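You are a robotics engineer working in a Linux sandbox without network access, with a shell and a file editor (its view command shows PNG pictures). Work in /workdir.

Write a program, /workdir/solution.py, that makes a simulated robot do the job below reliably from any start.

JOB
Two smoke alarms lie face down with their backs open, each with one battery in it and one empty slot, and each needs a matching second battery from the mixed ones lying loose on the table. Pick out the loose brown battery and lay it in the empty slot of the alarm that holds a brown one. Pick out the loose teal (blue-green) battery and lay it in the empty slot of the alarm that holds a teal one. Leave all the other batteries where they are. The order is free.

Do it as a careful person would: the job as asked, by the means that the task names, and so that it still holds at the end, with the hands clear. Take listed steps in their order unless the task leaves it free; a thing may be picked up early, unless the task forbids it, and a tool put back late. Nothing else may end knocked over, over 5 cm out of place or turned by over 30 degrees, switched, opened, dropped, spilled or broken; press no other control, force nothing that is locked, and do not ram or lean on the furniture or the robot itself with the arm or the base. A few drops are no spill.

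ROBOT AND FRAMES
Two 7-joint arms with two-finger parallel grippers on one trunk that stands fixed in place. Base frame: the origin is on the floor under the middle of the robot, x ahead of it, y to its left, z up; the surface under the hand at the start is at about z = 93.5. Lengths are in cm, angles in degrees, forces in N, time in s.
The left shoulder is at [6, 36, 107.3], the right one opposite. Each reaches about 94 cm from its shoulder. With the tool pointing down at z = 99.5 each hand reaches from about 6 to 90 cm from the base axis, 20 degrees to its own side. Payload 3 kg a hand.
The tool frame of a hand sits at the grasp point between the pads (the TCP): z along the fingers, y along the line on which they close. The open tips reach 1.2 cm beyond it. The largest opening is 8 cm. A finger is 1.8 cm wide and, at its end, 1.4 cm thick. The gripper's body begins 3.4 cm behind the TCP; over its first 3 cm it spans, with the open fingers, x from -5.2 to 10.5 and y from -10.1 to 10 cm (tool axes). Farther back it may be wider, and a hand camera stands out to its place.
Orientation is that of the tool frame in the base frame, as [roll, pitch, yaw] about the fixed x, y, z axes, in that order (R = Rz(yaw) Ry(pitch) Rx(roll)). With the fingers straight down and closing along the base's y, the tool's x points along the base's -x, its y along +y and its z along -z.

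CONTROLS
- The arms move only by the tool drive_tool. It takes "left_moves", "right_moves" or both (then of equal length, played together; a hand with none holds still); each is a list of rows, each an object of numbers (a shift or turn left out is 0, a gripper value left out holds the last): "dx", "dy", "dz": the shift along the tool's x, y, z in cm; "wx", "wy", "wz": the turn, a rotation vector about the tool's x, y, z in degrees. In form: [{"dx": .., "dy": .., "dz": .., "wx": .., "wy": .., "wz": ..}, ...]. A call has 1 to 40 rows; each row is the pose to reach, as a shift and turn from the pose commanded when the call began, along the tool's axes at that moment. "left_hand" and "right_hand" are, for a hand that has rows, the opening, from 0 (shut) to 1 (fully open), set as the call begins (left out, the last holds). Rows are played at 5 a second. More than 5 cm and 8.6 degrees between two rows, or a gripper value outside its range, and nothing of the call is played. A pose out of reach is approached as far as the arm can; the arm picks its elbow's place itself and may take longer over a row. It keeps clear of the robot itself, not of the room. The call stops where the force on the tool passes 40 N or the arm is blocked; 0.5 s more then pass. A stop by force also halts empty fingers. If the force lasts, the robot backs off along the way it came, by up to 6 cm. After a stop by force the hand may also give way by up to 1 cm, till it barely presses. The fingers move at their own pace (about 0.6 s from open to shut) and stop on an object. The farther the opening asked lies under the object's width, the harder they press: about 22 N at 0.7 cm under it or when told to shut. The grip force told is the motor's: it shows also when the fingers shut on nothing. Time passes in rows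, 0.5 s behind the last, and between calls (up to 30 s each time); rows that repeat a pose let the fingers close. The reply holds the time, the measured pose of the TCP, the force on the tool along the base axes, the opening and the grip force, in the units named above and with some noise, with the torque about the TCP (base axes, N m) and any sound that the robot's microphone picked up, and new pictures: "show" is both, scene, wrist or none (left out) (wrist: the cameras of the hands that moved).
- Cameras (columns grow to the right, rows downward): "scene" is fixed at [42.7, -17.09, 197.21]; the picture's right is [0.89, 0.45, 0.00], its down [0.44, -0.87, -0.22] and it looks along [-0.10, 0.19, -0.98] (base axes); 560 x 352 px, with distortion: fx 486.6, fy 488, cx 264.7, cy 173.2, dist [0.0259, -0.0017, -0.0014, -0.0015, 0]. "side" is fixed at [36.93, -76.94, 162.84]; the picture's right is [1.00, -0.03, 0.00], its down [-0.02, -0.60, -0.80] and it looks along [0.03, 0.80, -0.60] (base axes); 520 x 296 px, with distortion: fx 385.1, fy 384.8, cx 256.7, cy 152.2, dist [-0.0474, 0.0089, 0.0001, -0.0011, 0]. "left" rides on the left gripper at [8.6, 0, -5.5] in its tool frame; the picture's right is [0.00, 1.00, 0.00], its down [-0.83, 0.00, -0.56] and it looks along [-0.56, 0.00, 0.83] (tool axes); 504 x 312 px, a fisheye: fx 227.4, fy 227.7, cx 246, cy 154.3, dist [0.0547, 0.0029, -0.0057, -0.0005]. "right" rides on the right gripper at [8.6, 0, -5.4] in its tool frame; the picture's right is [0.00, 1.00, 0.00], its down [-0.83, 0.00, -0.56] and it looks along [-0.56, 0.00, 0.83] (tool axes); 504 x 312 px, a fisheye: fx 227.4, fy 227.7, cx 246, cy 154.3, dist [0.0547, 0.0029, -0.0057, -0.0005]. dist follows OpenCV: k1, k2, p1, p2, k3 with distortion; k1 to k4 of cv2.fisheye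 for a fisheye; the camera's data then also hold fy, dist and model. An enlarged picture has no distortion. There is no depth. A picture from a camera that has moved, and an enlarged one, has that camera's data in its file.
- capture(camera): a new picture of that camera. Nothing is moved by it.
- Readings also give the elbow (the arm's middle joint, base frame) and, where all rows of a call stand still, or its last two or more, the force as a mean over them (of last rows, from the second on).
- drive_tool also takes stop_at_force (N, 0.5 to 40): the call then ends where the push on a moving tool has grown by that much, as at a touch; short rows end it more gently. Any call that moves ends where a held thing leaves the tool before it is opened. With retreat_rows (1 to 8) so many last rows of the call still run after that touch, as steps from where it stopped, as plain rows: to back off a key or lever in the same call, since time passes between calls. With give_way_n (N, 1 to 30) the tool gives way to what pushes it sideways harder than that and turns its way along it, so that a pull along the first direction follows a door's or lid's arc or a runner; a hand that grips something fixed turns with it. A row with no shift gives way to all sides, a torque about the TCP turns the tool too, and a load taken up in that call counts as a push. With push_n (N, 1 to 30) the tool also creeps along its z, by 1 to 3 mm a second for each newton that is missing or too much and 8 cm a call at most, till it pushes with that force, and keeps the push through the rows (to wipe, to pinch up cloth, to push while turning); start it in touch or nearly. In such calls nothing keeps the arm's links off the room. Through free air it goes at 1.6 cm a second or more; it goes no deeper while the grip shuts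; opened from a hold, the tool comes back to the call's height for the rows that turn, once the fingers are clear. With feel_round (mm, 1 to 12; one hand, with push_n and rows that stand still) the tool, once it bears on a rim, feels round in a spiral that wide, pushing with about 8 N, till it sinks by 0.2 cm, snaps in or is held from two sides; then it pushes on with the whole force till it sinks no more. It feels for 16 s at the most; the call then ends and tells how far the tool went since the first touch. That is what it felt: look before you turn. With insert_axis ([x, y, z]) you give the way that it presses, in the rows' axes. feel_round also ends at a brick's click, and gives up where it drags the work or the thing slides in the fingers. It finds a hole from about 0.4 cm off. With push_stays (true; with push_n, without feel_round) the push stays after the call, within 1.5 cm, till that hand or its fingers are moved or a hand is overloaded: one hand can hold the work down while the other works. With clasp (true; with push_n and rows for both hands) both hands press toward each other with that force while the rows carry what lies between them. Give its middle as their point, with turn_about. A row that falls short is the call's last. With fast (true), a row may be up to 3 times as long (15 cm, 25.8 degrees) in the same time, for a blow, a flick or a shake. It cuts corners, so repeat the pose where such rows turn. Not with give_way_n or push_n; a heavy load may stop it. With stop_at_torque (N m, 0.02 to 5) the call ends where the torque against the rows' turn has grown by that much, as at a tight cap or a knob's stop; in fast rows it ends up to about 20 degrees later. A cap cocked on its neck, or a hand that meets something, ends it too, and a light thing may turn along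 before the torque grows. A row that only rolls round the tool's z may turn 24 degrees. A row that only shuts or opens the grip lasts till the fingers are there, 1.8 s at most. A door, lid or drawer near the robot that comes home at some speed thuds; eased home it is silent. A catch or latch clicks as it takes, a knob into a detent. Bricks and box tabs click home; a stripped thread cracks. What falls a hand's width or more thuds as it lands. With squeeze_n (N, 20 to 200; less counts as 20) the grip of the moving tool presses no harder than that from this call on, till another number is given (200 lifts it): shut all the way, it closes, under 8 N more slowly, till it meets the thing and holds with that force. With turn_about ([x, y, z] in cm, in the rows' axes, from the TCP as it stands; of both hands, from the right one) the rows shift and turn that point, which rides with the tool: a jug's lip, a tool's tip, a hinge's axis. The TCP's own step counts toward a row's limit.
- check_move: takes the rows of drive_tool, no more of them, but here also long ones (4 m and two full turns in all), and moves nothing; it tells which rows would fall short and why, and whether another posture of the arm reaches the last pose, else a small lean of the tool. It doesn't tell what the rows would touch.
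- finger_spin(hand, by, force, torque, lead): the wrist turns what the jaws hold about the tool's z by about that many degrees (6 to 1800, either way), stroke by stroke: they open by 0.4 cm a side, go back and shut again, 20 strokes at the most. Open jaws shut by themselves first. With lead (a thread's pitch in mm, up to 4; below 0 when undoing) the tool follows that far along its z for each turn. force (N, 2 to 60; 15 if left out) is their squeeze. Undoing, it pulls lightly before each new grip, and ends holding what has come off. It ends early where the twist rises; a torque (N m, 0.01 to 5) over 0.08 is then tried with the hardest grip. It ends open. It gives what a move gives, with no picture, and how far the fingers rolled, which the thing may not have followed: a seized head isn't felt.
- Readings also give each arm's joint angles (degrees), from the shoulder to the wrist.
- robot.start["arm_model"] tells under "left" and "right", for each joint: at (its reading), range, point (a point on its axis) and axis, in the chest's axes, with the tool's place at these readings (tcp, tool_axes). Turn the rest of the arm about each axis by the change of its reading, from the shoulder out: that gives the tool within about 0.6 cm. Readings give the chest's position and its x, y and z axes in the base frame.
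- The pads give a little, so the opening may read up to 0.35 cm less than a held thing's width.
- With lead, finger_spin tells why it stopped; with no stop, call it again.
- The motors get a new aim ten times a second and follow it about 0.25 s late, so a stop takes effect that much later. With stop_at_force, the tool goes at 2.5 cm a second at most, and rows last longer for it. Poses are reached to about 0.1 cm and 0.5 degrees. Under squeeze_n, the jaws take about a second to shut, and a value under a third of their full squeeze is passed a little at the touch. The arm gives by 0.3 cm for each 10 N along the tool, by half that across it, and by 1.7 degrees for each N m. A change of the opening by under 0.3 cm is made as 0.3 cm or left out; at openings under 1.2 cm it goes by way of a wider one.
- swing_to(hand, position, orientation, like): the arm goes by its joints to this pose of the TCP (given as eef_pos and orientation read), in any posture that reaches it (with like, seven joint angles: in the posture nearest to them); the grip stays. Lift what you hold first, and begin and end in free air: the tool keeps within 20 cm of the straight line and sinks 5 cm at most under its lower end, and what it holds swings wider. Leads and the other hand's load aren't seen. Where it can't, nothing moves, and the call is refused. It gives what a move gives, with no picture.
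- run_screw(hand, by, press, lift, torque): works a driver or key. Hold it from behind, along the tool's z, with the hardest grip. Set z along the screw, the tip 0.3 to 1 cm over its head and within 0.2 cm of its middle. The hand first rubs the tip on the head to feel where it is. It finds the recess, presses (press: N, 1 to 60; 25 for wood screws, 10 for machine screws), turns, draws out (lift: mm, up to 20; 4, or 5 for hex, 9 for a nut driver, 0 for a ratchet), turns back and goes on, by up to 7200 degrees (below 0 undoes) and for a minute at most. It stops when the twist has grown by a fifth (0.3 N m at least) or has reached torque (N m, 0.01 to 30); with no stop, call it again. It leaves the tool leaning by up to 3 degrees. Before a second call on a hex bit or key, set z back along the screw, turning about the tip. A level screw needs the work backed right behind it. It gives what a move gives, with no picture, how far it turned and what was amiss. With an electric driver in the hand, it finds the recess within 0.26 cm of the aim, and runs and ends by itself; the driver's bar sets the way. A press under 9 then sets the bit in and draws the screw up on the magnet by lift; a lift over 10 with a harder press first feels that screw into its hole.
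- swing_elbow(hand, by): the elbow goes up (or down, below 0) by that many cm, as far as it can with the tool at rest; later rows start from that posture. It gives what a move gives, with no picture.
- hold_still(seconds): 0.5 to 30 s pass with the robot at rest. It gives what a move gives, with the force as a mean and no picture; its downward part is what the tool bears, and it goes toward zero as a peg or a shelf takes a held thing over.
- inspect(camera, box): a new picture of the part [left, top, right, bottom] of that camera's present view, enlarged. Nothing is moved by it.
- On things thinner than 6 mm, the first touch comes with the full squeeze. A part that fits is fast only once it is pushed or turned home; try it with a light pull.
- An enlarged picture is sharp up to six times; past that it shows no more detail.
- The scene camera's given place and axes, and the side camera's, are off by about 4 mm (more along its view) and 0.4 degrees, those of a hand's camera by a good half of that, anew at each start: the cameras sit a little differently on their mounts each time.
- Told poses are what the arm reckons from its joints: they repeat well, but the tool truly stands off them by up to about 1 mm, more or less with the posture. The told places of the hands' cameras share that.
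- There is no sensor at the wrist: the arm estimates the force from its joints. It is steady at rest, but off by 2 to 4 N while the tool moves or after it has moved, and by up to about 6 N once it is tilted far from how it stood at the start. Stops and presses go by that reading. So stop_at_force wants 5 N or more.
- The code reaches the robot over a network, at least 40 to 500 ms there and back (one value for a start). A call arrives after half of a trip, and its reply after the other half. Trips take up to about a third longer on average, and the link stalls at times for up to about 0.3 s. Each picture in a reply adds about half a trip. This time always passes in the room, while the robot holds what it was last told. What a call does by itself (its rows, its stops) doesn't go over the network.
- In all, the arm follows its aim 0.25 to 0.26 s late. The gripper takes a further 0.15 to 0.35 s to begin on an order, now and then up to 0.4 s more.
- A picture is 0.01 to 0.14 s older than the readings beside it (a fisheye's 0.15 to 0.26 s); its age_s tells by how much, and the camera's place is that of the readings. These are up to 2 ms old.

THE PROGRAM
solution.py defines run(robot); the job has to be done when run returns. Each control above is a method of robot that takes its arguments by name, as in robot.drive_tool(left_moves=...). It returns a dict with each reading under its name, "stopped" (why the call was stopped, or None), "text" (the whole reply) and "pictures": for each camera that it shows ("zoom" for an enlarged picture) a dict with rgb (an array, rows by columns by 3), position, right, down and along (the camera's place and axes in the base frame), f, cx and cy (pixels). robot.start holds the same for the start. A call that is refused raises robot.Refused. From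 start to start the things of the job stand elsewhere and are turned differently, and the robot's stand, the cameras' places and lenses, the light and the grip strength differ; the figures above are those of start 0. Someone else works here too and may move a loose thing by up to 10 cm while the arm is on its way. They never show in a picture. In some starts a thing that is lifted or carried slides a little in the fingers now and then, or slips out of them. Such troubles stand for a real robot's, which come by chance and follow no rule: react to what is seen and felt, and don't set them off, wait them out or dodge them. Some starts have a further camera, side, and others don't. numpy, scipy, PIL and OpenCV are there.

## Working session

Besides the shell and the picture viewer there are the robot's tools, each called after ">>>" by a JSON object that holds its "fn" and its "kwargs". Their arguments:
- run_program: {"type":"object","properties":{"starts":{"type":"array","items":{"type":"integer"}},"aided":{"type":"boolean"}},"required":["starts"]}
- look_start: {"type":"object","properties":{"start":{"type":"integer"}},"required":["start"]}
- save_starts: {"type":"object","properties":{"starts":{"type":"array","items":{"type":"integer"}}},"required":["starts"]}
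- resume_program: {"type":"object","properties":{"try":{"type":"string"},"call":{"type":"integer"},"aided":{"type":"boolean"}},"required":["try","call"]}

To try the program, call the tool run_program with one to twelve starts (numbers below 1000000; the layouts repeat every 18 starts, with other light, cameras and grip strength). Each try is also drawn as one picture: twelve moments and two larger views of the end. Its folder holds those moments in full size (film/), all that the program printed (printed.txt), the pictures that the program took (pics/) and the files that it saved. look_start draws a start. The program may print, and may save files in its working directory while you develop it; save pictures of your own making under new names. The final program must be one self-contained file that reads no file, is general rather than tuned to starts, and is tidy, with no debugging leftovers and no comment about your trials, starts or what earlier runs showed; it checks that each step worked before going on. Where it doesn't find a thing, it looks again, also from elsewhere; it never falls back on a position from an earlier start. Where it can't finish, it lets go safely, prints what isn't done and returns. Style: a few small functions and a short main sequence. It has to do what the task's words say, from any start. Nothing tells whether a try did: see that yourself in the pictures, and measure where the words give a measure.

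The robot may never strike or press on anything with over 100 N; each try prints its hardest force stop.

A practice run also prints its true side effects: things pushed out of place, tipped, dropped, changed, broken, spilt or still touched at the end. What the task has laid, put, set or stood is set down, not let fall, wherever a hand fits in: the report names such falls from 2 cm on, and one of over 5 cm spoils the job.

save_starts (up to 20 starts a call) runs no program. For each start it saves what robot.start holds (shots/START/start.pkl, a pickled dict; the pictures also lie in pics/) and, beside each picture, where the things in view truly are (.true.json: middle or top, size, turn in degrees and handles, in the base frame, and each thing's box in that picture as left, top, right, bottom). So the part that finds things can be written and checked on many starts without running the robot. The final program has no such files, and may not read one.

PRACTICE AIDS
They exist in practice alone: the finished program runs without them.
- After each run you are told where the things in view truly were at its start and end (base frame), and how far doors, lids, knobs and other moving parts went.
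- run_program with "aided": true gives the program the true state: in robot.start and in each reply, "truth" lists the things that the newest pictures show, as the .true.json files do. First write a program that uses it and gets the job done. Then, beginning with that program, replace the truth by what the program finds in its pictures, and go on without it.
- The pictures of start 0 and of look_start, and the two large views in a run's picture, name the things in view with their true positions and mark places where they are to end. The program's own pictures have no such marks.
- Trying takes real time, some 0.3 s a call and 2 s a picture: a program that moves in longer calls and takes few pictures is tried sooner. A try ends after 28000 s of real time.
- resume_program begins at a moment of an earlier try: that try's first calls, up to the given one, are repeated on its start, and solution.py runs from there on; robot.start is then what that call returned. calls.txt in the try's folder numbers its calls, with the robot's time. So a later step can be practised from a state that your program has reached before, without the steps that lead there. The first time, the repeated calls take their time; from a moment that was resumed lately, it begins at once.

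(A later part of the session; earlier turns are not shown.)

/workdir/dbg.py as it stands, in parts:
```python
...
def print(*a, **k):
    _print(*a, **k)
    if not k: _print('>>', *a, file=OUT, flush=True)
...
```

View /workdir/v/final.png

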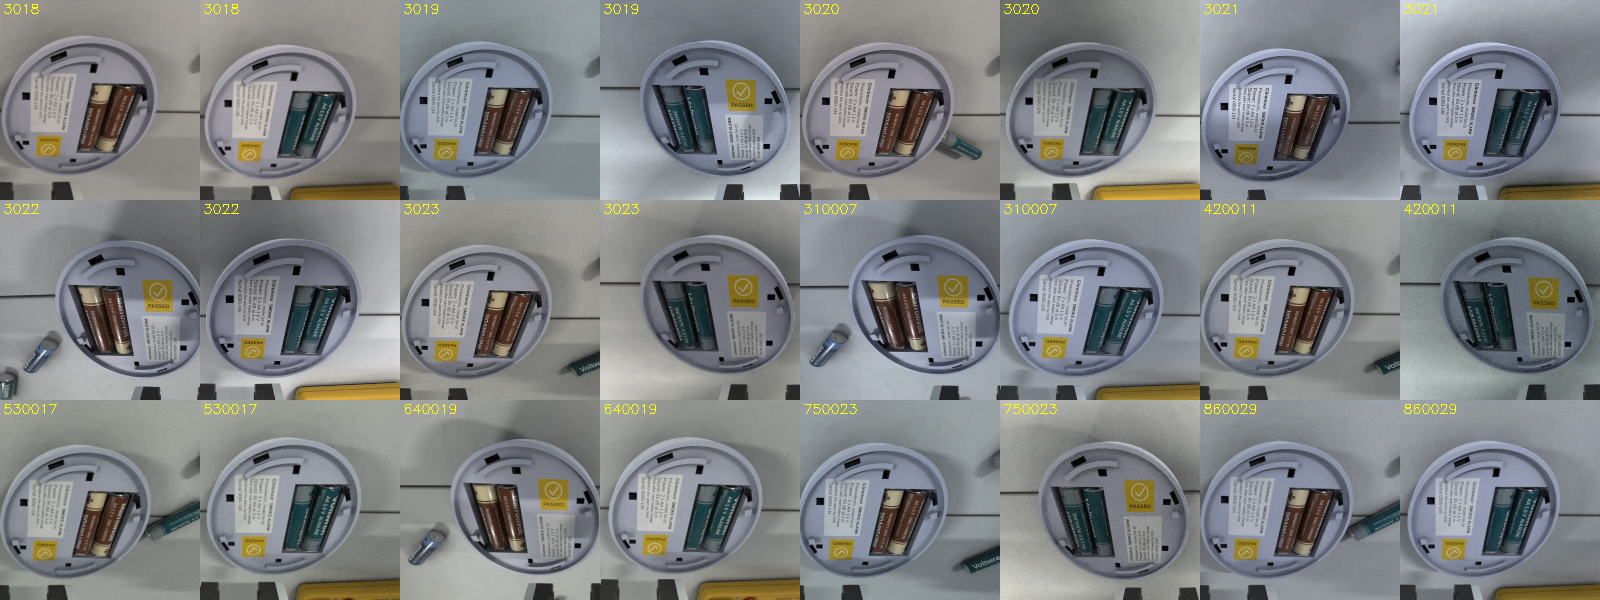

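>>> {"fn": "run_program", "kwargs": {"starts": [4014,90001,180002,270003,360004,450005,540006,630008,720009,810010]}}

```text
start 4014: the program ran to its end; ended at 132 s after 93 calls; force stops 0; side effects: none; picture: runs/021_start4014/film.png
truly, at the start (base frame, cm): alarm four outer battery middle [27.7, -3.9, 94.2], turned -51.0 degrees; alarm four outer battery slot top [50.1, -12.1, 96.3], turned -90.0 degrees; alarm six outer battery middle [34.6, -4.4, 94.2], turned -83.0 degrees; alarm six outer battery slot top [50.1, 12.9, 96.3], turned -90.0 degrees; alarm six inner battery middle [49.9, 11.3, 97.0], turned -180.0 degrees; number six smoke alarm middle [50.0, 10.0, 95.8], turned -90.0 degrees; load button middle [62.4, 20.4, 95.8], slid to -0.0 (shut 0.0, open 0.2); battery tester middle [65.0, 22.0, 95.4], turned -86.0 degrees; alarm four inner battery middle [49.9, -13.7, 97.0], turned -180.0 degrees; number four smoke alarm middle [50.0, -15.0, 95.8], turned -90.0 degrees; alarm back plate middle [60.0, -33.0, 93.8], turned -90.0 degrees; rechargeable battery middle [33.0, 10.0, 94.2], turned 30.0 degrees; spent battery middle [45.0, -2.5, 94.2], turned -50.0 degrees; alarm back plate middle [75.0, 5.0, 93.8], turned -90.0 degrees; new battery middle [33.0, -15.0, 94.2], turned -20.0 degrees; paint brush middle [76.0, 38.0, 94.3], turned -28.0 degrees
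truly, at the end (base frame, cm): alarm four outer battery middle [50.2, -12.1, 97.0], turned -1.0 degrees; alarm four outer battery slot top [50.2, -12.1, 96.3], turned -91.0 degrees; alarm six outer battery middle [50.2, 13.0, 97.0], turned -1.0 degrees; alarm six outer battery slot top [50.2, 13.0, 96.3], turned -91.0 degrees; pen middle [58.0, 47.0, 94.0], turned -78.0 degrees; test record pad middle [59.0, 65.0, 93.8], turned -87.0 degrees; empty battery carton middle [65.5, 53.5, 95.0], turned -76.0 degrees; alarm back plate middle [60.0, -33.0, 93.8], turned -90.0 degrees; new battery box left clip middle [73.3, -52.1, 97.9], turned to -0.0 degrees (shut 0.0, open 95.0); new battery box lid middle [73.7, -60.8, 98.7], turned -87.0 degrees; new battery middle [72.1, -56.4, 94.5], turned 3.0 degrees; new battery middle [72.5, -54.9, 94.5], turned 3.0 degrees; new battery middle [72.1, -57.9, 94.5], turned -177.0 degrees; rechargeable battery middle [74.0, 51.0, 94.2], turned -11.0 degrees; new battery box middle [73.7, -60.8, 96.1], turned -87.0 degrees; number four smoke alarm middle [50.1, -15.0, 95.8], turned -91.0 degrees
truly, parts that move: load button slides from 0 (shut) to 2 (open) mm: -0 at the start, -0 to -0 on the way, -0 at the end; new battery box front clip turns from 0 (shut) to 95 (open) degrees: -0 at the start, -0 to -0 on the way, -0 at the end; new battery box left clip turns from 0 (shut) to 95 (open) degrees: -0 at the start, -0 to -0 on the way, -0 at the end; alarm four outer battery slot spring slides from 0 (shut) to 4 (open) mm: -0 at the start, -0 to 2.2 on the way, 2.2 at the end; alarm six outer battery slot spring slides from 0 (shut) to 4 (open) mm: -0 at the start, -0 to 2.2 on the way, 2.1 at the end; alarm four inner battery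 slot spring slides from 0 (shut) to 4 (open) mm: 2 at the start, 2 to 2.2 on the way, 2 at the end; alarm six inner battery slot spring slides from 0 (shut) to 4 (open) mm: 2.1 at the start, 2.1 to 2.2 on the way, 2.1 at the end
The brown battery is in its slot.
The teal battery is in its slot.

start 90001: the program ran to its end; ended at 119 s after 89 calls; force stops 1, the hardest at 40 N; side effects: none; picture: runs/021_start90001/film.png
truly, at the start (base frame, cm): alarm four outer battery middle [39.6, 10.6, 94.2], turned 48.0 degrees; alarm four outer battery slot top [50.1, -12.1, 96.3], turned -90.0 degrees; alarm six outer battery middle [52.3, 19.7, 94.2], turned 2.0 degrees; alarm six outer battery slot top [50.1, 12.9, 96.3], turned -90.0 degrees; alarm six outer battery slot spring middle [47.5, 12.9, 96.9], slid to -0.0 (shut 0.0, open 0.4); alarm six inner battery middle [49.9, 11.3, 97.0], turned -180.0 degrees; alarm four inner battery middle [49.9, -13.7, 97.0], turned -180.0 degrees; number four smoke alarm middle [50.0, -15.0, 95.8], turned -90.0 degrees; load button middle [62.4, 20.4, 95.8], slid to -0.0 (shut 0.0, open 0.2); number six smoke alarm middle [50.0, 10.0, 95.8], turned -90.0 degrees; battery tester middle [65.0, 22.0, 95.4], turned -86.0 degrees; alarm back plate middle [60.0, -33.0, 93.8], turned -90.0 degrees; rechargeable battery middle [33.0, 10.0, 94.2], turned 30.0 degrees; spent battery middle [45.0, -2.5, 94.2], turned -50.0 degrees; pen middle [58.0, 47.0, 94.0], turned -78.0 degrees; new battery middle [33.0, -15.0, 94.2], turned -20.0 degrees
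truly, at the end (base frame, cm): alarm four outer battery middle [50.4, -12.0, 97.0], turned -3.0 degrees; alarm four outer battery slot top [50.4, -12.1, 96.3], turned -93.0 degrees; alarm six outer battery middle [50.5, 13.0, 97.0], turned -1.0 degrees; alarm six outer battery slot top [50.5, 13.0, 96.3], turned -91.0 degrees; pen middle [58.0, 47.0, 94.0], turned -78.0 degrees; empty battery carton middle [65.5, 53.5, 95.0], turned -76.0 degrees; alarm back plate middle [60.0, -33.0, 93.8], turned -90.0 degrees; new battery box front clip middle [68.1, -61.0, 97.9], turned to -0.0 degrees (shut 0.0, open 95.0); new battery box left clip middle [73.3, -52.1, 97.9], turned to -0.0 degrees (shut 0.0, open 95.0); new battery box lid middle [73.7, -60.8, 98.7], turned -87.0 degrees; new battery middle [72.1, -56.4, 94.5], turned 3.0 degrees; new battery middle [72.5, -54.9, 94.5], turned 3.0 degrees; new battery middle [72.1, -57.9, 94.5], turned -177.0 degrees; new battery middle [72.2, -59.4, 94.5], turned 3.0 degrees; rechargeable battery middle [74.0, 51.0, 94.2], turned -11.0 degrees; new battery middle [72.3, -62.3, 94.5], turned 3.0 degrees
truly, parts that move: alarm six outer battery slot spring slides from 0 (shut) to 4 (open) mm: -0 at the start, -0 to 2.2 on the way, 2.1 at the end; load button slides from 0 (shut) to 2 (open) mm: -0 at the start, -0 to -0 on the way, -0 at the end; new battery box front clip turns from 0 (shut) to 95 (open) degrees: -0 at the start, -0 to -0 on the way, -0 at the end; new battery box left clip turns from 0 (shut) to 95 (open) degrees: -0 at the start, -0 to -0 on the way, -0 at the end; tester needle turns from 0 (shut) to 92 (open) degrees: 0 at the start, 0 to 0 on the way, 0 at the end; alarm six test button slides from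 0 (shut) to 1 (open) mm: -0 at the start, -0 to -0 on the way, -0 at the end; alarm four outer battery slot spring slides from 0 (shut) to 4 (open) mm: -0 at the start, -0 to 2.2 on the way, 2.2 at the end; alarm four inner battery slot spring slides from 0 (shut) to 4 (open) mm: 2 at the start, 2 to 2.2 on the way, 2 at the end
The brown battery is in its slot.
The teal battery is in its slot.

start 180002: the program ran to its end; ended at 115 s after 88 calls; force stops 0; side effects: none; picture: runs/021_start180002/film.png
truly, at the start (base frame, cm): alarm four outer battery middle [40.2, -34.6, 94.2], turned -96.0 degrees; alarm four outer battery slot top [55.1, -17.1, 96.3], turned -90.0 degrees; alarm six outer battery middle [35.7, -7.5, 94.2], turned -56.0 degrees; alarm six outer battery slot top [55.1, 7.9, 96.3], turned -90.0 degrees; alarm six inner battery middle [54.9, 6.3, 97.0], turned -180.0 degrees; number six smoke alarm middle [55.0, 5.0, 95.8], turned -90.0 degrees; load button middle [67.4, 15.4, 95.8], slid to -0.0 (shut 0.0, open 0.2); spent battery middle [50.0, -7.5, 94.2], turned -50.0 degrees; rechargeable battery middle [38.0, 5.0, 94.2], turned 30.0 degrees; battery tester middle [70.0, 17.0, 95.4], turned -86.0 degrees; alarm four inner battery middle [54.9, -18.7, 97.0], turned -180.0 degrees; number four smoke alarm middle [55.0, -20.0, 95.8], turned -90.0 degrees; alarm back plate middle [65.0, -38.0, 93.8], turned -90.0 degrees; alarm back plate middle [80.0, 0.0, 93.8], turned -90.0 degrees; new battery middle [38.0, -20.0, 94.2], turned -20.0 degrees
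truly, at the end (base frame, cm): alarm four outer battery middle [55.3, -17.1, 97.0], turned -2.0 degrees; alarm four outer battery slot top [55.3, -17.1, 96.3], turned -92.0 degrees; alarm six outer battery middle [55.2, 8.1, 97.0], turned 0.0 degrees; alarm six outer battery slot top [55.2, 8.1, 96.3], turned -90.0 degrees; pen middle [63.0, 42.0, 94.0], turned -78.0 degrees; test record pad middle [64.0, 60.0, 93.8], turned -87.0 degrees; alarm back plate middle [65.0, -38.0, 93.8], turned -90.0 degrees; new battery middle [38.0, -20.0, 94.2], turned -20.0 degrees; empty battery carton middle [70.5, 48.5, 95.0], turned -76.0 degrees; number four smoke alarm middle [55.1, -20.0, 95.8], turned -92.0 degrees; alarm four inner battery middle [55.0, -18.6, 97.0], turned 178.0 degrees; alarm four inner battery slot spring middle [57.9, -18.7, 96.9], slid to 0.2 (shut 0.0, open 0.4); new battery box front clip middle [73.1, -66.0, 97.9], turned to -0.0 degrees (shut 0.0, open 95.0)
truly, parts that move: load button slides from 0 (shut) to 2 (open) mm: -0 at the start, -0 to -0 on the way, -0 at the end; new battery box front clip turns from 0 (shut) to 95 (open) degrees: -0 at the start, -0 to -0 on the way, -0 at the end; alarm four outer battery slot spring slides from 0 (shut) to 4 (open) mm: -0 at the start, -0 to 2.2 on the way, 2.2 at the end; alarm four inner battery slot spring slides from 0 (shut) to 4 (open) mm: 2 at the start, 2 to 2.2 on the way, 2 at the end; new battery box left clip turns from 0 (shut) to 95 (open) degrees: -0 at the start, -0 to -0 on the way, -0 at the end; alarm six test button slides from 0 (shut) to 1 (open) mm: -0 at the start, -0 to -0 on the way, -0 at the end; alarm six outer battery slot spring slides from 0 (shut) to 4 (open) mm: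 -0 at the start, -0 to 2.2 on the way, 2.1 at the end; alarm six inner battery slot spring slides from 0 (shut) to 4 (open) mm: 2.1 at the start, 2.1 to 2.3 on the way, 2.1 at the end
The brown battery is in its slot.
The teal battery is in its slot.

start 270003: the program ran to its end; ended at 129 s after 91 calls; force stops 0; side effects: none; picture: runs/021_start270003/film.png
truly, at the start (base frame, cm): alarm four outer battery middle [54.7, -19.6, 94.2], turned 156.0 degrees; alarm four outer battery slot top [45.1, -17.1, 96.3], turned -90.0 degrees; alarm six outer battery middle [37.3, -0.7, 94.2], turned 85.0 degrees; alarm six outer battery slot top [45.1, 7.9, 96.3], turned -90.0 degrees; alarm back plate middle [55.0, -38.0, 93.8], turned -90.0 degrees; alarm six inner battery middle [44.9, 6.3, 97.0], turned -180.0 degrees; load button middle [57.4, 15.4, 95.8], slid to -0.0 (shut 0.0, open 0.2); alarm six outer battery slot spring middle [42.5, 7.9, 96.9], slid to -0.0 (shut 0.0, open 0.4); number five smoke alarm middle [72.0, -41.6, 96.0], turned -78.0 degrees; number six smoke alarm middle [45.0, 5.0, 95.8], turned -90.0 degrees; new battery box left clip middle [68.3, -57.1, 97.9], turned to -0.0 degrees (shut 0.0, open 95.0); battery tester middle [60.0, 17.0, 95.4], turned -86.0 degrees; number four smoke alarm middle [45.0, -20.0, 95.8], turned -90.0 degrees; alarm four inner battery middle [44.9, -18.7, 97.0], turned -180.0 degrees; new battery box front clip middle [63.1, -66.0, 97.9], turned to -0.0 degrees (shut 0.0, open 95.0); new battery middle [67.5, -59.9, 94.5], turned 3.0 degrees
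truly, at the end (base frame, cm): alarm four outer battery middle [45.4, -17.2, 97.0], turned -1.0 degrees; alarm four outer battery slot top [45.4, -17.1, 96.3], turned -91.0 degrees; alarm six outer battery middle [45.3, 7.8, 97.0], turned 0.0 degrees; alarm six outer battery slot top [45.3, 7.9, 96.3], turned -90.0 degrees; pen middle [53.0, 42.0, 94.0], turned -78.0 degrees; test record pad middle [54.0, 60.0, 93.8], turned -87.0 degrees; alarm back plate middle [55.0, -38.0, 93.8], turned -90.0 degrees; empty battery carton middle [60.5, 48.5, 95.0], turned -76.0 degrees; new battery box front clip middle [63.1, -66.0, 97.9], turned to -0.0 degrees (shut 0.0, open 95.0); number four smoke alarm middle [45.2, -20.0, 95.8], turned -91.0 degrees; new battery box lid middle [68.7, -65.8, 98.7], turned -87.0 degrees; new battery middle [67.5, -59.9, 94.5], turned 3.0 degrees; new battery middle [67.1, -61.4, 94.5], turned 3.0 degrees; rechargeable battery middle [69.0, 46.0, 94.2], turned -11.0 degrees; alarm four inner battery middle [45.1, -18.7, 97.0], turned 179.0 degrees; new battery middle [67.1, -62.9, 94.5], turned -177.0 degrees
truly, parts that move: load button slides from 0 (shut) to 2 (open) mm: -0 at the start, -0 to -0 on the way, -0 at the end; alarm six outer battery slot spring slides from 0 (shut) to 4 (open) mm: -0 at the start, -0 to 2.2 on the way, 2.1 at the end; new battery box left clip turns from 0 (shut) to 95 (open) degrees: -0 at the start, -0 to -0 on the way, -0 at the end; new battery box front clip turns from 0 (shut) to 95 (open) degrees: -0 at the start, -0 to -0 on the way, -0 at the end; alarm four inner battery slot spring slides from 0 (shut) to 4 (open) mm: 2 at the start, 2 to 2.2 on the way, 2 at the end; alarm four outer battery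 slot spring slides from 0 (shut) to 4 (open) mm: -0 at the start, -0 to 2.2 on the way, 2.2 at the end; alarm six inner battery slot spring slides from 0 (shut) to 4 (open) mm: 2.1 at the start, 2.1 to 2.2 on the way, 2.1 at the end
The brown battery is in its slot.
The teal battery is in its slot.

start 360004: the program ran to its end; ended at 138 s after 90 calls; force stops 0; side effects: none; picture: runs/021_start360004/film.png
truly, at the start (base frame, cm): alarm four outer battery middle [56.3, -6.5, 94.2], turned -15.0 degrees; alarm four outer battery slot top [50.1, -17.1, 96.3], turned -90.0 degrees; alarm six outer battery middle [36.4, -25.2, 94.2], turned 157.0 degrees; alarm six outer battery slot top [50.1, 7.9, 96.3], turned -90.0 degrees; alarm four inner battery middle [49.9, -18.7, 97.0], turned -180.0 degrees; number four smoke alarm middle [50.0, -20.0, 95.8], turned -90.0 degrees; alarm back plate middle [60.0, -38.0, 93.8], turned -90.0 degrees; alarm six inner battery middle [49.9, 6.3, 97.0], turned -180.0 degrees; alarm six outer battery slot spring middle [47.5, 7.9, 96.9], slid to -0.0 (shut 0.0, open 0.4); number six smoke alarm middle [50.0, 5.0, 95.8], turned -90.0 degrees; number five smoke alarm middle [77.0, -41.5, 96.0], turned -78.0 degrees; new battery middle [33.0, -20.0, 94.2], turned -20.0 degrees; spent battery middle [45.0, -7.5, 94.2], turned -50.0 degrees; load button middle [62.4, 15.4, 95.8], slid to -0.0 (shut 0.0, open 0.2); rechargeable battery middle [33.0, 5.0, 94.2], turned 30.0 degrees; new battery box left clip middle [73.4, -57.1, 97.9], turned to -0.0 degrees (shut 0.0, open 95.0)
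truly, at the end (base frame, cm): alarm four outer battery middle [50.3, -17.0, 97.0], turned -2.0 degrees; alarm four outer battery slot top [50.3, -16.9, 96.3], turned -91.0 degrees; alarm six outer battery middle [50.2, 8.0, 97.0], turned -1.0 degrees; alarm six outer battery slot top [50.2, 8.0, 96.3], turned -90.0 degrees; pen middle [58.0, 42.0, 94.0], turned -78.0 degrees; test record pad middle [59.0, 60.0, 93.8], turned -87.0 degrees; alarm back plate middle [60.0, -38.0, 93.8], turned -90.0 degrees; empty battery carton middle [65.5, 48.5, 95.0], turned -76.0 degrees; number four smoke alarm middle [50.1, -19.8, 95.8], turned -91.0 degrees; alarm four inner battery middle [50.0, -18.5, 97.0], turned 179.0 degrees; new battery middle [33.0, -20.0, 94.2], turned -20.0 degrees; new battery box left clip middle [73.4, -57.1, 97.9], turned to -0.0 degrees (shut 0.0, open 95.0); alarm four inner battery slot spring middle [52.9, -18.6, 96.9], slid to 0.2 (shut 0.0, open 0.4); rubber stamp middle [70.0, 65.5, 97.4], turned -98.0 degrees; ink pad middle [59.4, 76.5, 94.0], turned -88.0 degrees; new battery middle [72.5, -59.9, 94.5], turned 3.0 degrees
truly, parts that move: alarm six outer battery slot spring slides from 0 (shut) to 4 (open) mm: -0 at the start, -0 to 2.2 on the way, 2.1 at the end; load button slides from 0 (shut) to 2 (open) mm: -0 at the start, -0 to -0 on the way, -0 at the end; new battery box left clip turns from 0 (shut) to 95 (open) degrees: -0 at the start, -0 to -0 on the way, -0 at the end; new battery box front clip turns from 0 (shut) to 95 (open) degrees: -0 at the start, -0 to -0 on the way, -0 at the end; alarm four outer battery slot spring slides from 0 (shut) to 4 (open) mm: -0 at the start, -0 to 2.2 on the way, 2.2 at the end;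 alarm four inner battery slot spring slides from 0 (shut) to 4 (open) mm: 2 at the start, 2 to 2.2 on the way, 2 at the end; alarm six inner battery slot spring slides from 0 (shut) to 4 (open) mm: 2.1 at the start, 2.1 to 2.2 on the way, 2.1 at the end
The brown battery is in its slot.
The teal battery is in its slot.

start 450005: the program ran to its end; ended at 130 s after 92 calls; force stops 0; side effects: none; picture: runs/021_start450005/film.png
truly, at the start (base frame, cm): alarm four outer battery middle [56.2, -2.9, 94.2], turned -129.0 degrees; alarm four outer battery slot top [45.1, -12.1, 96.3], turned -90.0 degrees; alarm six outer battery middle [30.3, -19.4, 94.2], turned 174.0 degrees; alarm six outer battery slot top [45.1, 12.9, 96.3], turned -90.0 degrees; alarm six inner battery middle [44.9, 11.3, 97.0], turned -180.0 degrees; load button middle [57.4, 20.4, 95.8], slid to -0.0 (shut 0.0, open 0.2); alarm four inner battery middle [44.9, -13.7, 97.0], turned -180.0 degrees; number four smoke alarm middle [45.0, -15.0, 95.8], turned -90.0 degrees; alarm six outer battery slot spring middle [42.5, 12.9, 96.9], slid to -0.0 (shut 0.0, open 0.4); number six smoke alarm middle [45.0, 10.0, 95.8], turned -90.0 degrees; alarm four outer battery slot spring middle [42.5, -12.1, 96.9], slid to -0.0 (shut 0.0, open 0.4); battery tester middle [60.0, 22.0, 95.4], turned -86.0 degrees; alarm back plate middle [55.0, -33.0, 93.8], turned -90.0 degrees; new battery middle [28.0, -15.0, 94.2], turned -20.0 degrees; alarm back plate middle [70.0, 5.0, 93.8], turned -90.0 degrees; spent battery middle [40.0, -2.5, 94.2], turned -50.0 degrees
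truly, at the end (base frame, cm): alarm four outer battery middle [45.3, -12.1, 97.0], turned -1.0 degrees; alarm four outer battery slot top [45.3, -12.1, 96.3], turned -91.0 degrees; alarm six outer battery middle [45.5, 13.1, 97.0], turned -1.0 degrees; alarm six outer battery slot top [45.5, 13.1, 96.3], turned -92.0 degrees; pen middle [53.0, 47.0, 94.0], turned -78.0 degrees; empty battery carton middle [60.5, 53.5, 95.0], turned -76.0 degrees; test record pad middle [54.0, 65.0, 93.8], turned -87.0 degrees; new battery box front clip middle [63.1, -61.0, 97.9], turned to -0.0 degrees (shut 0.0, open 95.0); alarm back plate middle [55.0, -33.0, 93.8], turned -90.0 degrees; new battery box lid middle [68.7, -60.7, 98.7], turned -87.0 degrees; new battery middle [67.1, -56.4, 94.5], turned 3.0 degrees; new battery middle [67.5, -54.9, 94.5], turned 3.0 degrees; new battery middle [67.1, -57.9, 94.5], turned -177.0 degrees; new battery middle [67.2, -59.3, 94.5], turned 3.0 degrees; rechargeable battery middle [69.0, 51.0, 94.2], turned -11.0 degrees; new battery middle [67.3, -62.3, 94.5], turned 3.0 degrees
truly, parts that move: load button slides from 0 (shut) to 2 (open) mm: -0 at the start, -0 to -0 on the way, -0 at the end; alarm six outer battery slot spring slides from 0 (shut) to 4 (open) mm: -0 at the start, -0 to 2.2 on the way, 2.1 at the end; alarm four outer battery slot spring slides from 0 (shut) to 4 (open) mm: -0 at the start, -0 to 2.2 on the way, 2.2 at the end; new battery box front clip turns from 0 (shut) to 95 (open) degrees: -0 at the start, -0 to -0 on the way, -0 at the end; new battery box left clip turns from 0 (shut) to 95 (open) degrees: -0 at the start, -0 to -0 on the way, -0 at the end; alarm four inner battery slot spring slides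 from 0 (shut) to 4 (open) mm: 2 at the start, 2 to 2.2 on the way, 2 at the end; alarm six inner battery slot spring slides from 0 (shut) to 4 (open) mm: 2.1 at the start, 2.1 to 2.2 on the way, 2.1 at the end
The brown battery is in its slot.
The teal battery is in its slot.

start 540006: the program ran to its end; ended at 138 s after 91 calls; force stops 0; side effects: none; picture: runs/021_start540006/film.png
truly, at the start (base frame, cm): alarm four outer battery middle [43.5, 4.3, 94.2], turned -153.0 degrees; alarm four outer battery slot top [55.1, -7.1, 96.3], turned -90.0 degrees; alarm six outer battery middle [51.5, 24.4, 94.2], turned 128.0 degrees; alarm six outer battery slot top [55.1, 17.9, 96.3], turned -90.0 degrees; alarm four inner battery middle [54.9, -8.7, 97.0], turned -180.0 degrees; number four smoke alarm middle [55.0, -10.0, 95.8], turned -90.0 degrees; alarm six inner battery middle [54.9, 16.3, 97.0], turned -180.0 degrees; spent battery middle [50.0, 2.5, 94.2], turned -50.0 degrees; load button middle [67.4, 25.4, 95.8], slid to -0.0 (shut 0.0, open 0.2); number six smoke alarm middle [55.0, 15.0, 95.8], turned -90.0 degrees; new battery middle [38.0, -10.0, 94.2], turned -20.0 degrees; battery tester middle [70.0, 27.0, 95.4], turned -86.0 degrees; alarm back plate middle [65.0, -28.0, 93.8], turned -90.0 degrees; pen middle [63.0, 52.0, 94.0], turned -78.0 degrees; rechargeable battery middle [38.0, 15.0, 94.2], turned 30.0 degrees
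truly, at the end (base frame, cm): alarm four outer battery middle [55.3, -7.0, 97.0], turned -2.0 degrees; alarm four outer battery slot top [55.3, -7.0, 96.3], turned -92.0 degrees; alarm six outer battery middle [55.2, 18.0, 97.0], turned 0.0 degrees; alarm six outer battery slot top [55.2, 18.1, 96.3], turned -90.0 degrees; pen middle [63.0, 52.0, 94.0], turned -78.0 degrees; empty battery carton middle [70.5, 58.5, 95.0], turned -76.0 degrees; test record pad middle [64.0, 70.0, 93.8], turned -87.0 degrees; alarm six outer battery slot spring middle [52.4, 18.1, 96.9], slid to 0.21 (shut 0.0, open 0.4); alarm back plate middle [65.0, -28.0, 93.8], turned -90.0 degrees; alarm six inner battery middle [55.0, 16.5, 97.0], turned -180.0 degrees; rechargeable battery middle [38.0, 15.0, 94.2], turned 30.0 degrees
truly, parts that move: load button slides from 0 (shut) to 2 (open) mm: -0 at the start, -0 to -0 on the way, -0 at the end; new battery box front clip turns from 0 (shut) to 95 (open) degrees: -0 at the start, -0 to -0 on the way, -0 at the end; alarm four outer battery slot spring slides from 0 (shut) to 4 (open) mm: -0 at the start, -0 to 2.2 on the way, 2.2 at the end; alarm four inner battery slot spring slides from 0 (shut) to 4 (open) mm: 2 at the start, 2 to 2.2 on the way, 2 at the end; alarm six outer battery slot spring slides from 0 (shut) to 4 (open) mm: -0 at the start, -0 to 2.2 on the way, 2.1 at the end; alarm six inner battery slot spring slides from 0 (shut) to 4 (open) mm: 2.1 at the start, 2.1 to 2.2 on the way, 2.1 at the end; tester needle turns from 0 (shut) to 92 (open) degrees: 0 at the start, 0 to 0 on the way, 0 at the end
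The brown battery is in its slot.
The teal battery is in its slot.

start 630008: the program ran to its end; ended at 122 s after 91 calls; force stops 0; side effects: none; picture: runs/021_start630008/film.png
truly, at the start (base frame, cm): alarm four outer battery middle [45.4, -25.5, 94.2], turned 149.0 degrees; alarm four outer battery slot top [45.1, -12.1, 96.3], turned -90.0 degrees; alarm six outer battery middle [26.9, 25.4, 94.2], turned 9.0 degrees; alarm six outer battery slot top [45.1, 12.9, 96.3], turned -90.0 degrees; alarm four inner battery middle [44.9, -13.7, 97.0], turned -180.0 degrees; alarm back plate middle [55.0, -33.0, 93.8], turned -90.0 degrees; number four smoke alarm middle [45.0, -15.0, 95.8], turned -90.0 degrees; alarm five test button middle [75.8, -35.0, 96.2], slid to -0.0 (shut 0.0, open 0.1); number five smoke alarm middle [72.0, -36.6, 96.0], turned -78.0 degrees; alarm four outer battery slot spring middle [42.5, -12.1, 96.9], slid to -0.0 (shut 0.0, open 0.4); number one smoke alarm middle [82.1, -15.9, 96.0], turned -73.0 degrees; load button middle [57.4, 20.4, 95.8], slid to -0.0 (shut 0.0, open 0.2); battery tester middle [60.0, 22.0, 95.4], turned -86.0 degrees; aerosol cap middle [90.0, 35.0, 108.6], turned -75.0 degrees; number two smoke alarm middle [84.3, -29.1, 96.0], turned -72.0 degrees; alarm one test button middle [85.7, -14.0, 96.2], slid to -0.0 (shut 0.0, open 0.1)
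truly, at the end (base frame, cm): alarm four outer battery middle [45.1, -12.1, 97.0], turned -1.0 degrees; alarm four outer battery slot top [45.1, -12.0, 96.3], turned -90.0 degrees; alarm six outer battery middle [45.3, 13.1, 97.0], turned -1.0 degrees; alarm six outer battery slot top [45.3, 13.0, 96.3], turned -91.0 degrees; pen middle [53.0, 47.0, 94.0], turned -78.0 degrees; empty battery carton middle [60.5, 53.5, 95.0], turned -76.0 degrees; test record pad middle [54.0, 65.0, 93.8], turned -87.0 degrees; new battery box front clip middle [63.1, -61.0, 97.9], turned to -0.0 degrees (shut 0.0, open 95.0); alarm back plate middle [55.0, -33.0, 93.8], turned -90.0 degrees; new battery box left clip middle [68.3, -52.1, 97.9], turned to -0.0 degrees (shut 0.0, open 95.0); new battery box lid middle [68.7, -60.8, 98.7], turned -87.0 degrees; new battery middle [67.1, -56.4, 94.5], turned 3.0 degrees; new battery middle [67.5, -54.9, 94.5], turned 3.0 degrees; new battery middle [67.1, -57.9, 94.5], turned -177.0 degrees; new battery middle [67.2, -59.4, 94.5], turned 3.0 degrees; rechargeable battery middle [69.0, 51.0, 94.2], turned -11.0 degrees
truly, parts that move: alarm five test button slides from 0 (shut) to 1 (open) mm: -0 at the start, -0 to -0 on the way, -0 at the end; alarm four outer battery slot spring slides from 0 (shut) to 4 (open) mm: -0 at the start, -0 to 2.2 on the way, 2.2 at the end; load button slides from 0 (shut) to 2 (open) mm: -0 at the start, -0 to -0 on the way, -0 at the end; alarm one test button slides from 0 (shut) to 1 (open) mm: -0 at the start, -0 to -0 on the way, -0 at the end; new battery box front clip turns from 0 (shut) to 95 (open) degrees: -0 at the start, -0 to -0 on the way, -0 at the end; new battery box left clip turns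 from 0 (shut) to 95 (open) degrees: -0 at the start, -0 to -0 on the way, -0 at the end; alarm six outer battery slot spring slides from 0 (shut) to 4 (open) mm: -0 at the start, -0 to 2.2 on the way, 2.1 at the end; alarm four inner battery slot spring slides from 0 (shut) to 4 (open) mm: 2 at the start, 2 to 2.2 on the way, 2 at the end
The brown battery is in its slot.
The teal battery is in its slot.

start 720009: the program ran to its end; ended at 129 s after 88 calls; force stops 0; side effects: none; picture: runs/021_start720009/film.png
truly, at the start (base frame, cm): alarm four outer battery middle [30.3, 2.5, 94.2], turned 10.0 degrees; alarm four outer battery slot top [50.1, -7.1, 96.3], turned -90.0 degrees; alarm six outer battery middle [40.2, 23.6, 94.2], turned -149.0 degrees; alarm six outer battery slot top [50.1, 17.9, 96.3], turned -90.0 degrees; alarm four inner battery middle [49.9, -8.7, 97.0], turned -180.0 degrees; number four smoke alarm middle [50.0, -10.0, 95.8], turned -90.0 degrees; alarm six inner battery middle [49.9, 16.3, 97.0], turned -180.0 degrees; number six smoke alarm middle [50.0, 15.0, 95.8], turned -90.0 degrees; spent battery middle [45.0, 2.5, 94.2], turned -50.0 degrees; load button middle [62.4, 25.4, 95.8], slid to -0.0 (shut 0.0, open 0.2); new battery middle [33.0, -10.0, 94.2], turned -20.0 degrees; battery tester middle [65.0, 27.0, 95.4], turned -86.0 degrees; rechargeable battery middle [33.0, 15.0, 94.2], turned 30.0 degrees; alarm back plate middle [60.0, -28.0, 93.8], turned -90.0 degrees; pen middle [58.0, 52.0, 94.0], turned -78.0 degrees; paint brush middle [76.0, 43.0, 94.3], turned -28.0 degrees
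truly, at the end (base frame, cm): alarm four outer battery middle [50.3, -7.0, 97.0], turned -1.0 degrees; alarm four outer battery slot top [50.3, -6.9, 96.3], turned -91.0 degrees; alarm six outer battery middle [50.2, 17.9, 97.0], turned 0.0 degrees; alarm six outer battery slot top [50.2, 17.9, 96.3], turned -90.0 degrees; pen middle [58.0, 52.0, 94.0], turned -78.0 degrees; empty battery carton middle [65.5, 58.5, 95.0], turned -76.0 degrees; test record pad middle [59.0, 70.0, 93.8], turned -87.0 degrees; alarm back plate middle [60.0, -28.0, 93.8], turned -90.0 degrees; new battery box lid middle [73.7, -55.8, 98.7], turned -87.0 degrees; alarm six outer battery slot spring middle [47.4, 17.9, 96.9], slid to 0.21 (shut 0.0, open 0.4); new battery middle [72.1, -51.4, 94.5], turned 3.0 degrees; new battery middle [72.1, -52.9, 94.5], turned -177.0 degrees; load button middle [62.4, 25.4, 95.8], slid to -0.0 (shut 0.0, open 0.2); new battery middle [72.2, -54.4, 94.5], turned 3.0 degrees; new battery middle [72.5, -49.9, 94.5], turned 3.0 degrees; alarm six inner battery middle [50.0, 16.3, 97.0], turned -180.0 degrees
truly, parts that move: load button slides from 0 (shut) to 2 (open) mm: -0 at the start, -0 to -0 on the way, -0 at the end; new battery box front clip turns from 0 (shut) to 95 (open) degrees: -0 at the start, -0 to -0 on the way, -0 at the end; new battery box left clip turns from 0 (shut) to 95 (open) degrees: -0 at the start, -0 to -0 on the way, -0 at the end; alarm four outer battery slot spring slides from 0 (shut) to 4 (open) mm: -0 at the start, -0 to 2.2 on the way, 2.2 at the end; alarm four inner battery slot spring slides from 0 (shut) to 4 (open) mm: 2 at the start, 2 to 2.2 on the way, 2 at the end; alarm six outer battery slot spring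 slides from 0 (shut) to 4 (open) mm: -0 at the start, -0 to 2.2 on the way, 2.1 at the end; alarm six inner battery slot spring slides from 0 (shut) to 4 (open) mm: 2.1 at the start, 2.1 to 2.2 on the way, 2.1 at the end
The brown battery is in its slot.
The teal battery is in its slot.

start 810010: the program ran to its end; ended at 120 s after 90 calls; force stops 0; side effects: none; picture: runs/021_start810010/film.png
truly, at the start (base frame, cm): alarm four outer battery middle [27.6, 15.2, 94.2], turned 73.0 degrees; alarm four outer battery slot top [50.1, -12.1, 96.3], turned -90.0 degrees; alarm six outer battery middle [42.8, 19.6, 94.2], turned 65.0 degrees; alarm six outer battery slot top [50.1, 12.9, 96.3], turned -90.0 degrees; alarm four inner battery middle [49.9, -13.7, 97.0], turned -180.0 degrees; number four smoke alarm middle [50.0, -15.0, 95.8], turned -90.0 degrees; load button middle [62.4, 20.4, 95.8], slid to -0.0 (shut 0.0, open 0.2); battery tester middle [65.0, 22.0, 95.4], turned -86.0 degrees; pen middle [58.0, 47.0, 94.0], turned -78.0 degrees; alarm six inner battery middle [49.9, 11.3, 97.0], turned -180.0 degrees; number six smoke alarm middle [50.0, 10.0, 95.8], turned -90.0 degrees; spent battery middle [45.0, -2.5, 94.2], turned -50.0 degrees; paint brush middle [76.0, 38.0, 94.3], turned -28.0 degrees; empty battery carton middle [65.5, 53.5, 95.0], turned -76.0 degrees; alarm back plate middle [60.0, -33.0, 93.8], turned -90.0 degrees; new battery middle [33.0, -15.0, 94.2], turned -20.0 degrees
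truly, at the end (base frame, cm): alarm four outer battery middle [50.4, -12.0, 97.0], turned -1.0 degrees; alarm four outer battery slot top [50.4, -12.0, 96.3], turned -91.0 degrees; alarm six outer battery middle [50.3, 13.0, 97.0], turned -1.0 degrees; alarm six outer battery slot top [50.3, 13.0, 96.3], turned -91.0 degrees; pen middle [58.0, 47.0, 94.0], turned -78.0 degrees; test record pad middle [59.0, 65.0, 93.8], turned -87.0 degrees; empty battery carton middle [65.5, 53.5, 95.0], turned -76.0 degrees; alarm back plate middle [60.0, -33.0, 93.8], turned -90.0 degrees; new battery box front clip middle [68.1, -61.0, 97.9], turned to -0.0 degrees (shut 0.0, open 95.0); new battery box lid middle [73.7, -60.8, 98.7], turned -87.0 degrees; new battery middle [72.1, -56.4, 94.5], turned 3.0 degrees; new battery middle [72.5, -54.9, 94.5], turned 3.0 degrees; new battery middle [72.1, -57.9, 94.5], turned -177.0 degrees; new battery middle [72.2, -59.4, 94.5], turned 3.0 degrees; rechargeable battery middle [74.0, 51.0, 94.2], turned -11.0 degrees; new battery middle [72.3, -62.3, 94.5], turned 3.0 degrees
truly, parts that move: load button slides from 0 (shut) to 2 (open) mm: -0 at the start, -0 to -0 on the way, -0 at the end; new battery box front clip turns from 0 (shut) to 95 (open) degrees: -0 at the start, -0 to -0 on the way, -0 at the end; new battery box left clip turns from 0 (shut) to 95 (open) degrees: -0 at the start, -0 to -0 on the way, -0 at the end; alarm six test button slides from 0 (shut) to 1 (open) mm: -0 at the start, -0 to -0 on the way, -0 at the end; alarm four outer battery slot spring slides from 0 (shut) to 4 (open) mm: -0 at the start, -0 to 2.2 on the way, 2.2 at the end; alarm four inner battery slot spring slides from 0 (shut) to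 4 (open) mm: 2 at the start, 2 to 2.2 on the way, 2 at the end; alarm six outer battery slot spring slides from 0 (shut) to 4 (open) mm: -0 at the start, -0 to 2.2 on the way, 2.1 at the end; alarm six inner battery slot spring slides from 0 (shut) to 4 (open) mm: 2.1 at the start, 2.1 to 2.2 on the way, 2.1 at the end
The brown battery is in its slot.
The teal battery is in its slot.
```

```bash
cd /workdir && cmp solution.py main.py && echo same && wc -l solution.py && ls runs | grep -E '^02[01]' && echo && ls runs/021_start90001 runs/021_start90001/film && echo && cat runs/021_start90001/printed.txt && echo ---- && cut -c1-220 runs/021_start90001/calls.txt | head -120
```

```text
same
603 solution.py
020_start3018
020_start3019
020_start3020
020_start3021
020_start3022
020_start3023
020_start310007
020_start420011
020_start530017
020_start640019
020_start750023
020_start860029
021_start180002
021_start270003
021_start360004
021_start4014
021_start450005
021_start540006
021_start630008
021_start720009
021_start810010
021_start90001

runs/021_start90001:
calls.txt
film
film.png
pics
printed.txt
solution.py

runs/021_start90001/film:
00_0s.png
01_7s.png
02_15s.png
03_27s.png
04_39s.png
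05_52s.png
06_63s.png
07_70s.png
08_85s.png
09_97s.png
10_112s.png
11_119s.png

The brown battery is in its slot.
The teal battery is in its slot.
----
1 1.1 s drive_tool
2 3.4 s drive_tool
3 4.4 s drive_tool
4 7.2 s drive_tool
5 7.3 s capture
6 8.0 s inspect
7 8.6 s capture
8 9.3 s inspect
9 9.8 s check_move
10 14.8 s drive_tool
11 15.6 s drive_tool
12 15.7 s inspect
13 16.0 s capture
14 16.3 s inspect
15 17.9 s drive_tool
16 20.6 s drive_tool
17 22.3 s drive_tool
18 24.5 s drive_tool
19 24.6 s inspect
20 26.5 s drive_tool
21 26.6 s inspect
22 32.2 s drive_tool
23 32.3 s capture
24 32.5 s inspect
25 32.9 s inspect
26 36.1 s drive_tool
27 36.2 s inspect
28 39.0 s drive_tool
29 40.0 s drive_tool
30 42.1 s drive_tool
31 43.1 s drive_tool
32 44.5 s drive_tool
33 44.6 s capture
34 44.9 s inspect
35 46.9 s drive_tool
36 48.0 s drive_tool
37 52.3 s drive_tool
38 53.9 s drive_tool
39 55.1 s drive_tool
40 55.2 s capture
41 55.5 s inspect
42 57.1 s drive_tool
43 58.1 s drive_tool
44 59.1 s drive_tool
45 62.1 s drive_tool
46 63.1 s drive_tool
47 63.3 s capture
48 63.9 s inspect
49 64.5 s capture
50 65.3 s inspect
51 65.7 s check_move
52 69.3 s drive_tool
53 70.4 s drive_tool
54 70.5 s inspect
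55 70.8 s capture
56 71.0 s inspect
57 72.6 s drive_tool
58 75.3 s drive_tool
59 77.0 s drive_tool
60 79.0 s drive_tool
61 79.2 s inspect
62 81.1 s drive_tool
63 81.2 s inspect
64 84.9 s drive_tool
65 85.0 s capture
66 85.3 s inspect
67 85.7 s inspect
68 89.0 s drive_tool
69 89.1 s inspect
70 91.9 s drive_tool
71 92.9 s drive_tool
72 94.9 s drive_tool
73 95.9 s drive_tool
74 97.3 s drive_tool
75 97.5 s capture
76 97.7 s inspect
77 99.7 s drive_tool
78 100.8 s drive_tool
79 106.5 s drive_tool
80 108.2 s drive_tool
81 109.2 s drive_tool
82 110.4 s drive_tool
83 110.5 s capture
84 110.8 s inspect
85 112.4 s drive_tool
86 115.8 s drive_tool
87 116.8 s drive_tool
88 117.8 s drive_tool
89 118.8 s drive_tool
```

```bash
cd /workdir && for d in runs/020_* runs/021_*; do echo "== $d"; [ -d $d ] && cat $d/printed.txt | tail -3; done; ls v | head -50
```

```text
== runs/020_start3018
The brown battery is in its slot.
The teal battery is in its slot.
== runs/020_start3019
The brown battery is in its slot.
The teal battery is in its slot.
== runs/020_start3020
The brown battery is in its slot.
The teal battery is in its slot.
== runs/020_start3021
The brown battery is in its slot.
The teal battery is in its slot.
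== runs/020_start3022
The brown battery is in its slot.
The teal battery is in its slot.
== runs/020_start3023
The brown battery is in its slot.
The teal battery is in its slot.
== runs/020_start310007
The brown battery is in its slot.
The teal battery is in its slot.
== runs/020_start420011
The brown battery is in its slot.
The teal battery is in its slot.
== runs/020_start530017
The brown battery is in its slot.
The teal battery is in its slot.
== runs/020_start640019
The brown battery is in its slot.
The teal battery is in its slot.
== runs/020_start750023
The brown battery is in its slot.
The teal battery is in its slot.
== runs/020_start860029
The brown battery is in its slot.
The teal battery is in its slot.
== runs/021_start180002
The brown battery is in its slot.
The teal battery is in its slot.
== runs/021_start270003
The brown battery is in its slot.
The teal battery is in its slot.
== runs/021_start360004
The brown battery is in its slot.
The teal battery is in its slot.
== runs/021_start4014
The brown battery is in its slot.
The teal battery is in its slot.
== runs/021_start450005
The brown battery is in its slot.
The teal battery is in its slot.
== runs/021_start540006
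The brown battery is in its slot.
The teal battery is in its slot.
== runs/021_start630008
The brown battery is in its slot.
The teal battery is in its slot.
== runs/021_start720009
The brown battery is in its slot.
The teal battery is in its slot.
== runs/021_start810010
The brown battery is in its slot.
The teal battery is in its slot.
== runs/021_start90001
The brown battery is in its slot.
The teal battery is in its slot.
a.png
b.png
ends.png
fallen.png
final.png
held.png
heldfit.png
hf.png
laid.png
m0.png
m1.png
occl.png
seat.png
seated.png
weak.png
```

```bash
cd /workdir && python3 - <<'E'
import glob, os
from PIL import Image, ImageDraw
d='runs/021_start90001'
print(sorted(os.listdir(d+'/pics')))
runs=sorted(glob.glob('runs/021_*'))
tiles=[]
for r in runs:
    js=[p for p in sorted(glob.glob(r+'/pics/*.png')) if 'zoom' in p]
    print(r, len(js), js[-1] if js else None)
E
cat runs/021_start90001/pics/$(ls runs/021_start90001/pics | grep json | tail -1); sed -n '/^def press/,/^def /p' solution.py | head -80
```

```text
['000_left.json', '000_left.png', '000_right.json', '000_right.png', '000_scene.json', '000_scene.png', '000_side.json', '000_side.png', '006_scene.json', '006_scene.png', '007_zoom.json', '007_zoom.png', '008_scene.json', '008_scene.png', '009_zoom.json', '009_zoom.png', '014_zoom.json', '014_zoom.png', '015_right.json', '015_right.png', '016_zoom.json', '016_zoom.png', '022_zoom.json', '022_zoom.png', '025_zoom.json', '025_zoom.png', '028_right.json', '028_right.png', '029_zoom.json', '029_zoom.png', '030_zoom.json', '030_zoom.png', '032_zoom.json', '032_zoom.png', '040_right.json', '040_right.png', '041_zoom.json', '041_zoom.png', '048_right.json', '048_right.png', '049_zoom.json', '049_zoom.png', '057_scene.json', '057_scene.png', '058_zoom.json',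 '058_zoom.png', '059_scene.json', '059_scene.png', '060_zoom.json', '060_zoom.png', '065_zoom.json', '065_zoom.png', '066_left.json', '066_left.png', '067_zoom.json', '067_zoom.png', '073_zoom.json', '073_zoom.png', '075_zoom.json', '075_zoom.png', '078_left.json', '078_left.png', '079_zoom.json', '079_zoom.png', '080_zoom.json', '080_zoom.png', '082_zoom.json', '082_zoom.png', '090_left.json', '090_left.png', '091_zoom.json', '091_zoom.png', '099_left.json', '099_left.png', '100_zoom.json', '100_zoom.png']
runs/021_start180002 22 runs/021_start180002/pics/099_zoom.png
runs/021_start270003 22 runs/021_start270003/pics/104_zoom.png
runs/021_start360004 23 runs/021_start360004/pics/103_zoom.png
runs/021_start4014 23 runs/021_start4014/pics/107_zoom.png
runs/021_start450005 23 runs/021_start450005/pics/104_zoom.png
runs/021_start540006 23 runs/021_start540006/pics/104_zoom.png
runs/021_start630008 21 runs/021_start630008/pics/103_zoom.png
runs/021_start720009 22 runs/021_start720009/pics/102_zoom.png
runs/021_start810010 22 runs/021_start810010/pics/101_zoom.png
runs/021_start90001 22 runs/021_start90001/pics/100_zoom.png
{"position": [44.47, 7.12, 107.65], "right": [-0.0013, 1.0, -0.0042], "down": [0.8283, 0.0034, 0.5602], "along": [0.5602, -0.0026, -0.8283], "f": 408.5, "cx": 87.2, "cy": 339.0, "age_s": 0.239}def press(arm, alarm, facing):
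    """Rolls one finger onto the battery's raised end while the other keeps the alarm from tipping."""
    def pose(roll, sink):
        return level(alarm.pose, DECK) @ at(-1, -2.5, -sink, roll) @ at(0, 4 * SPREAD + 0.7, 1.2) @ facing

    arm.move(pose(16, -1.5), SPREAD)
    arm.move(pose(16, -0.1))
    rolling = [pose(16 - k, 0.02 * k) for k in range(1, 19)]
    arm.drive(rolling + [pose(-2, 0.36 + 0.07 * min(k, 5)) for k in range(1, 8)], stop_at_force=30)
    went_down = arm.pose[2, 3] < DECK + 1.45
    arm.move(at(z=3) @ arm.pose, step=1)
    if not went_down:
        raise Setback(f"the {alarm.colour} battery did not go all the way down")


def examine(arm, alarm, facing, allowed):
```

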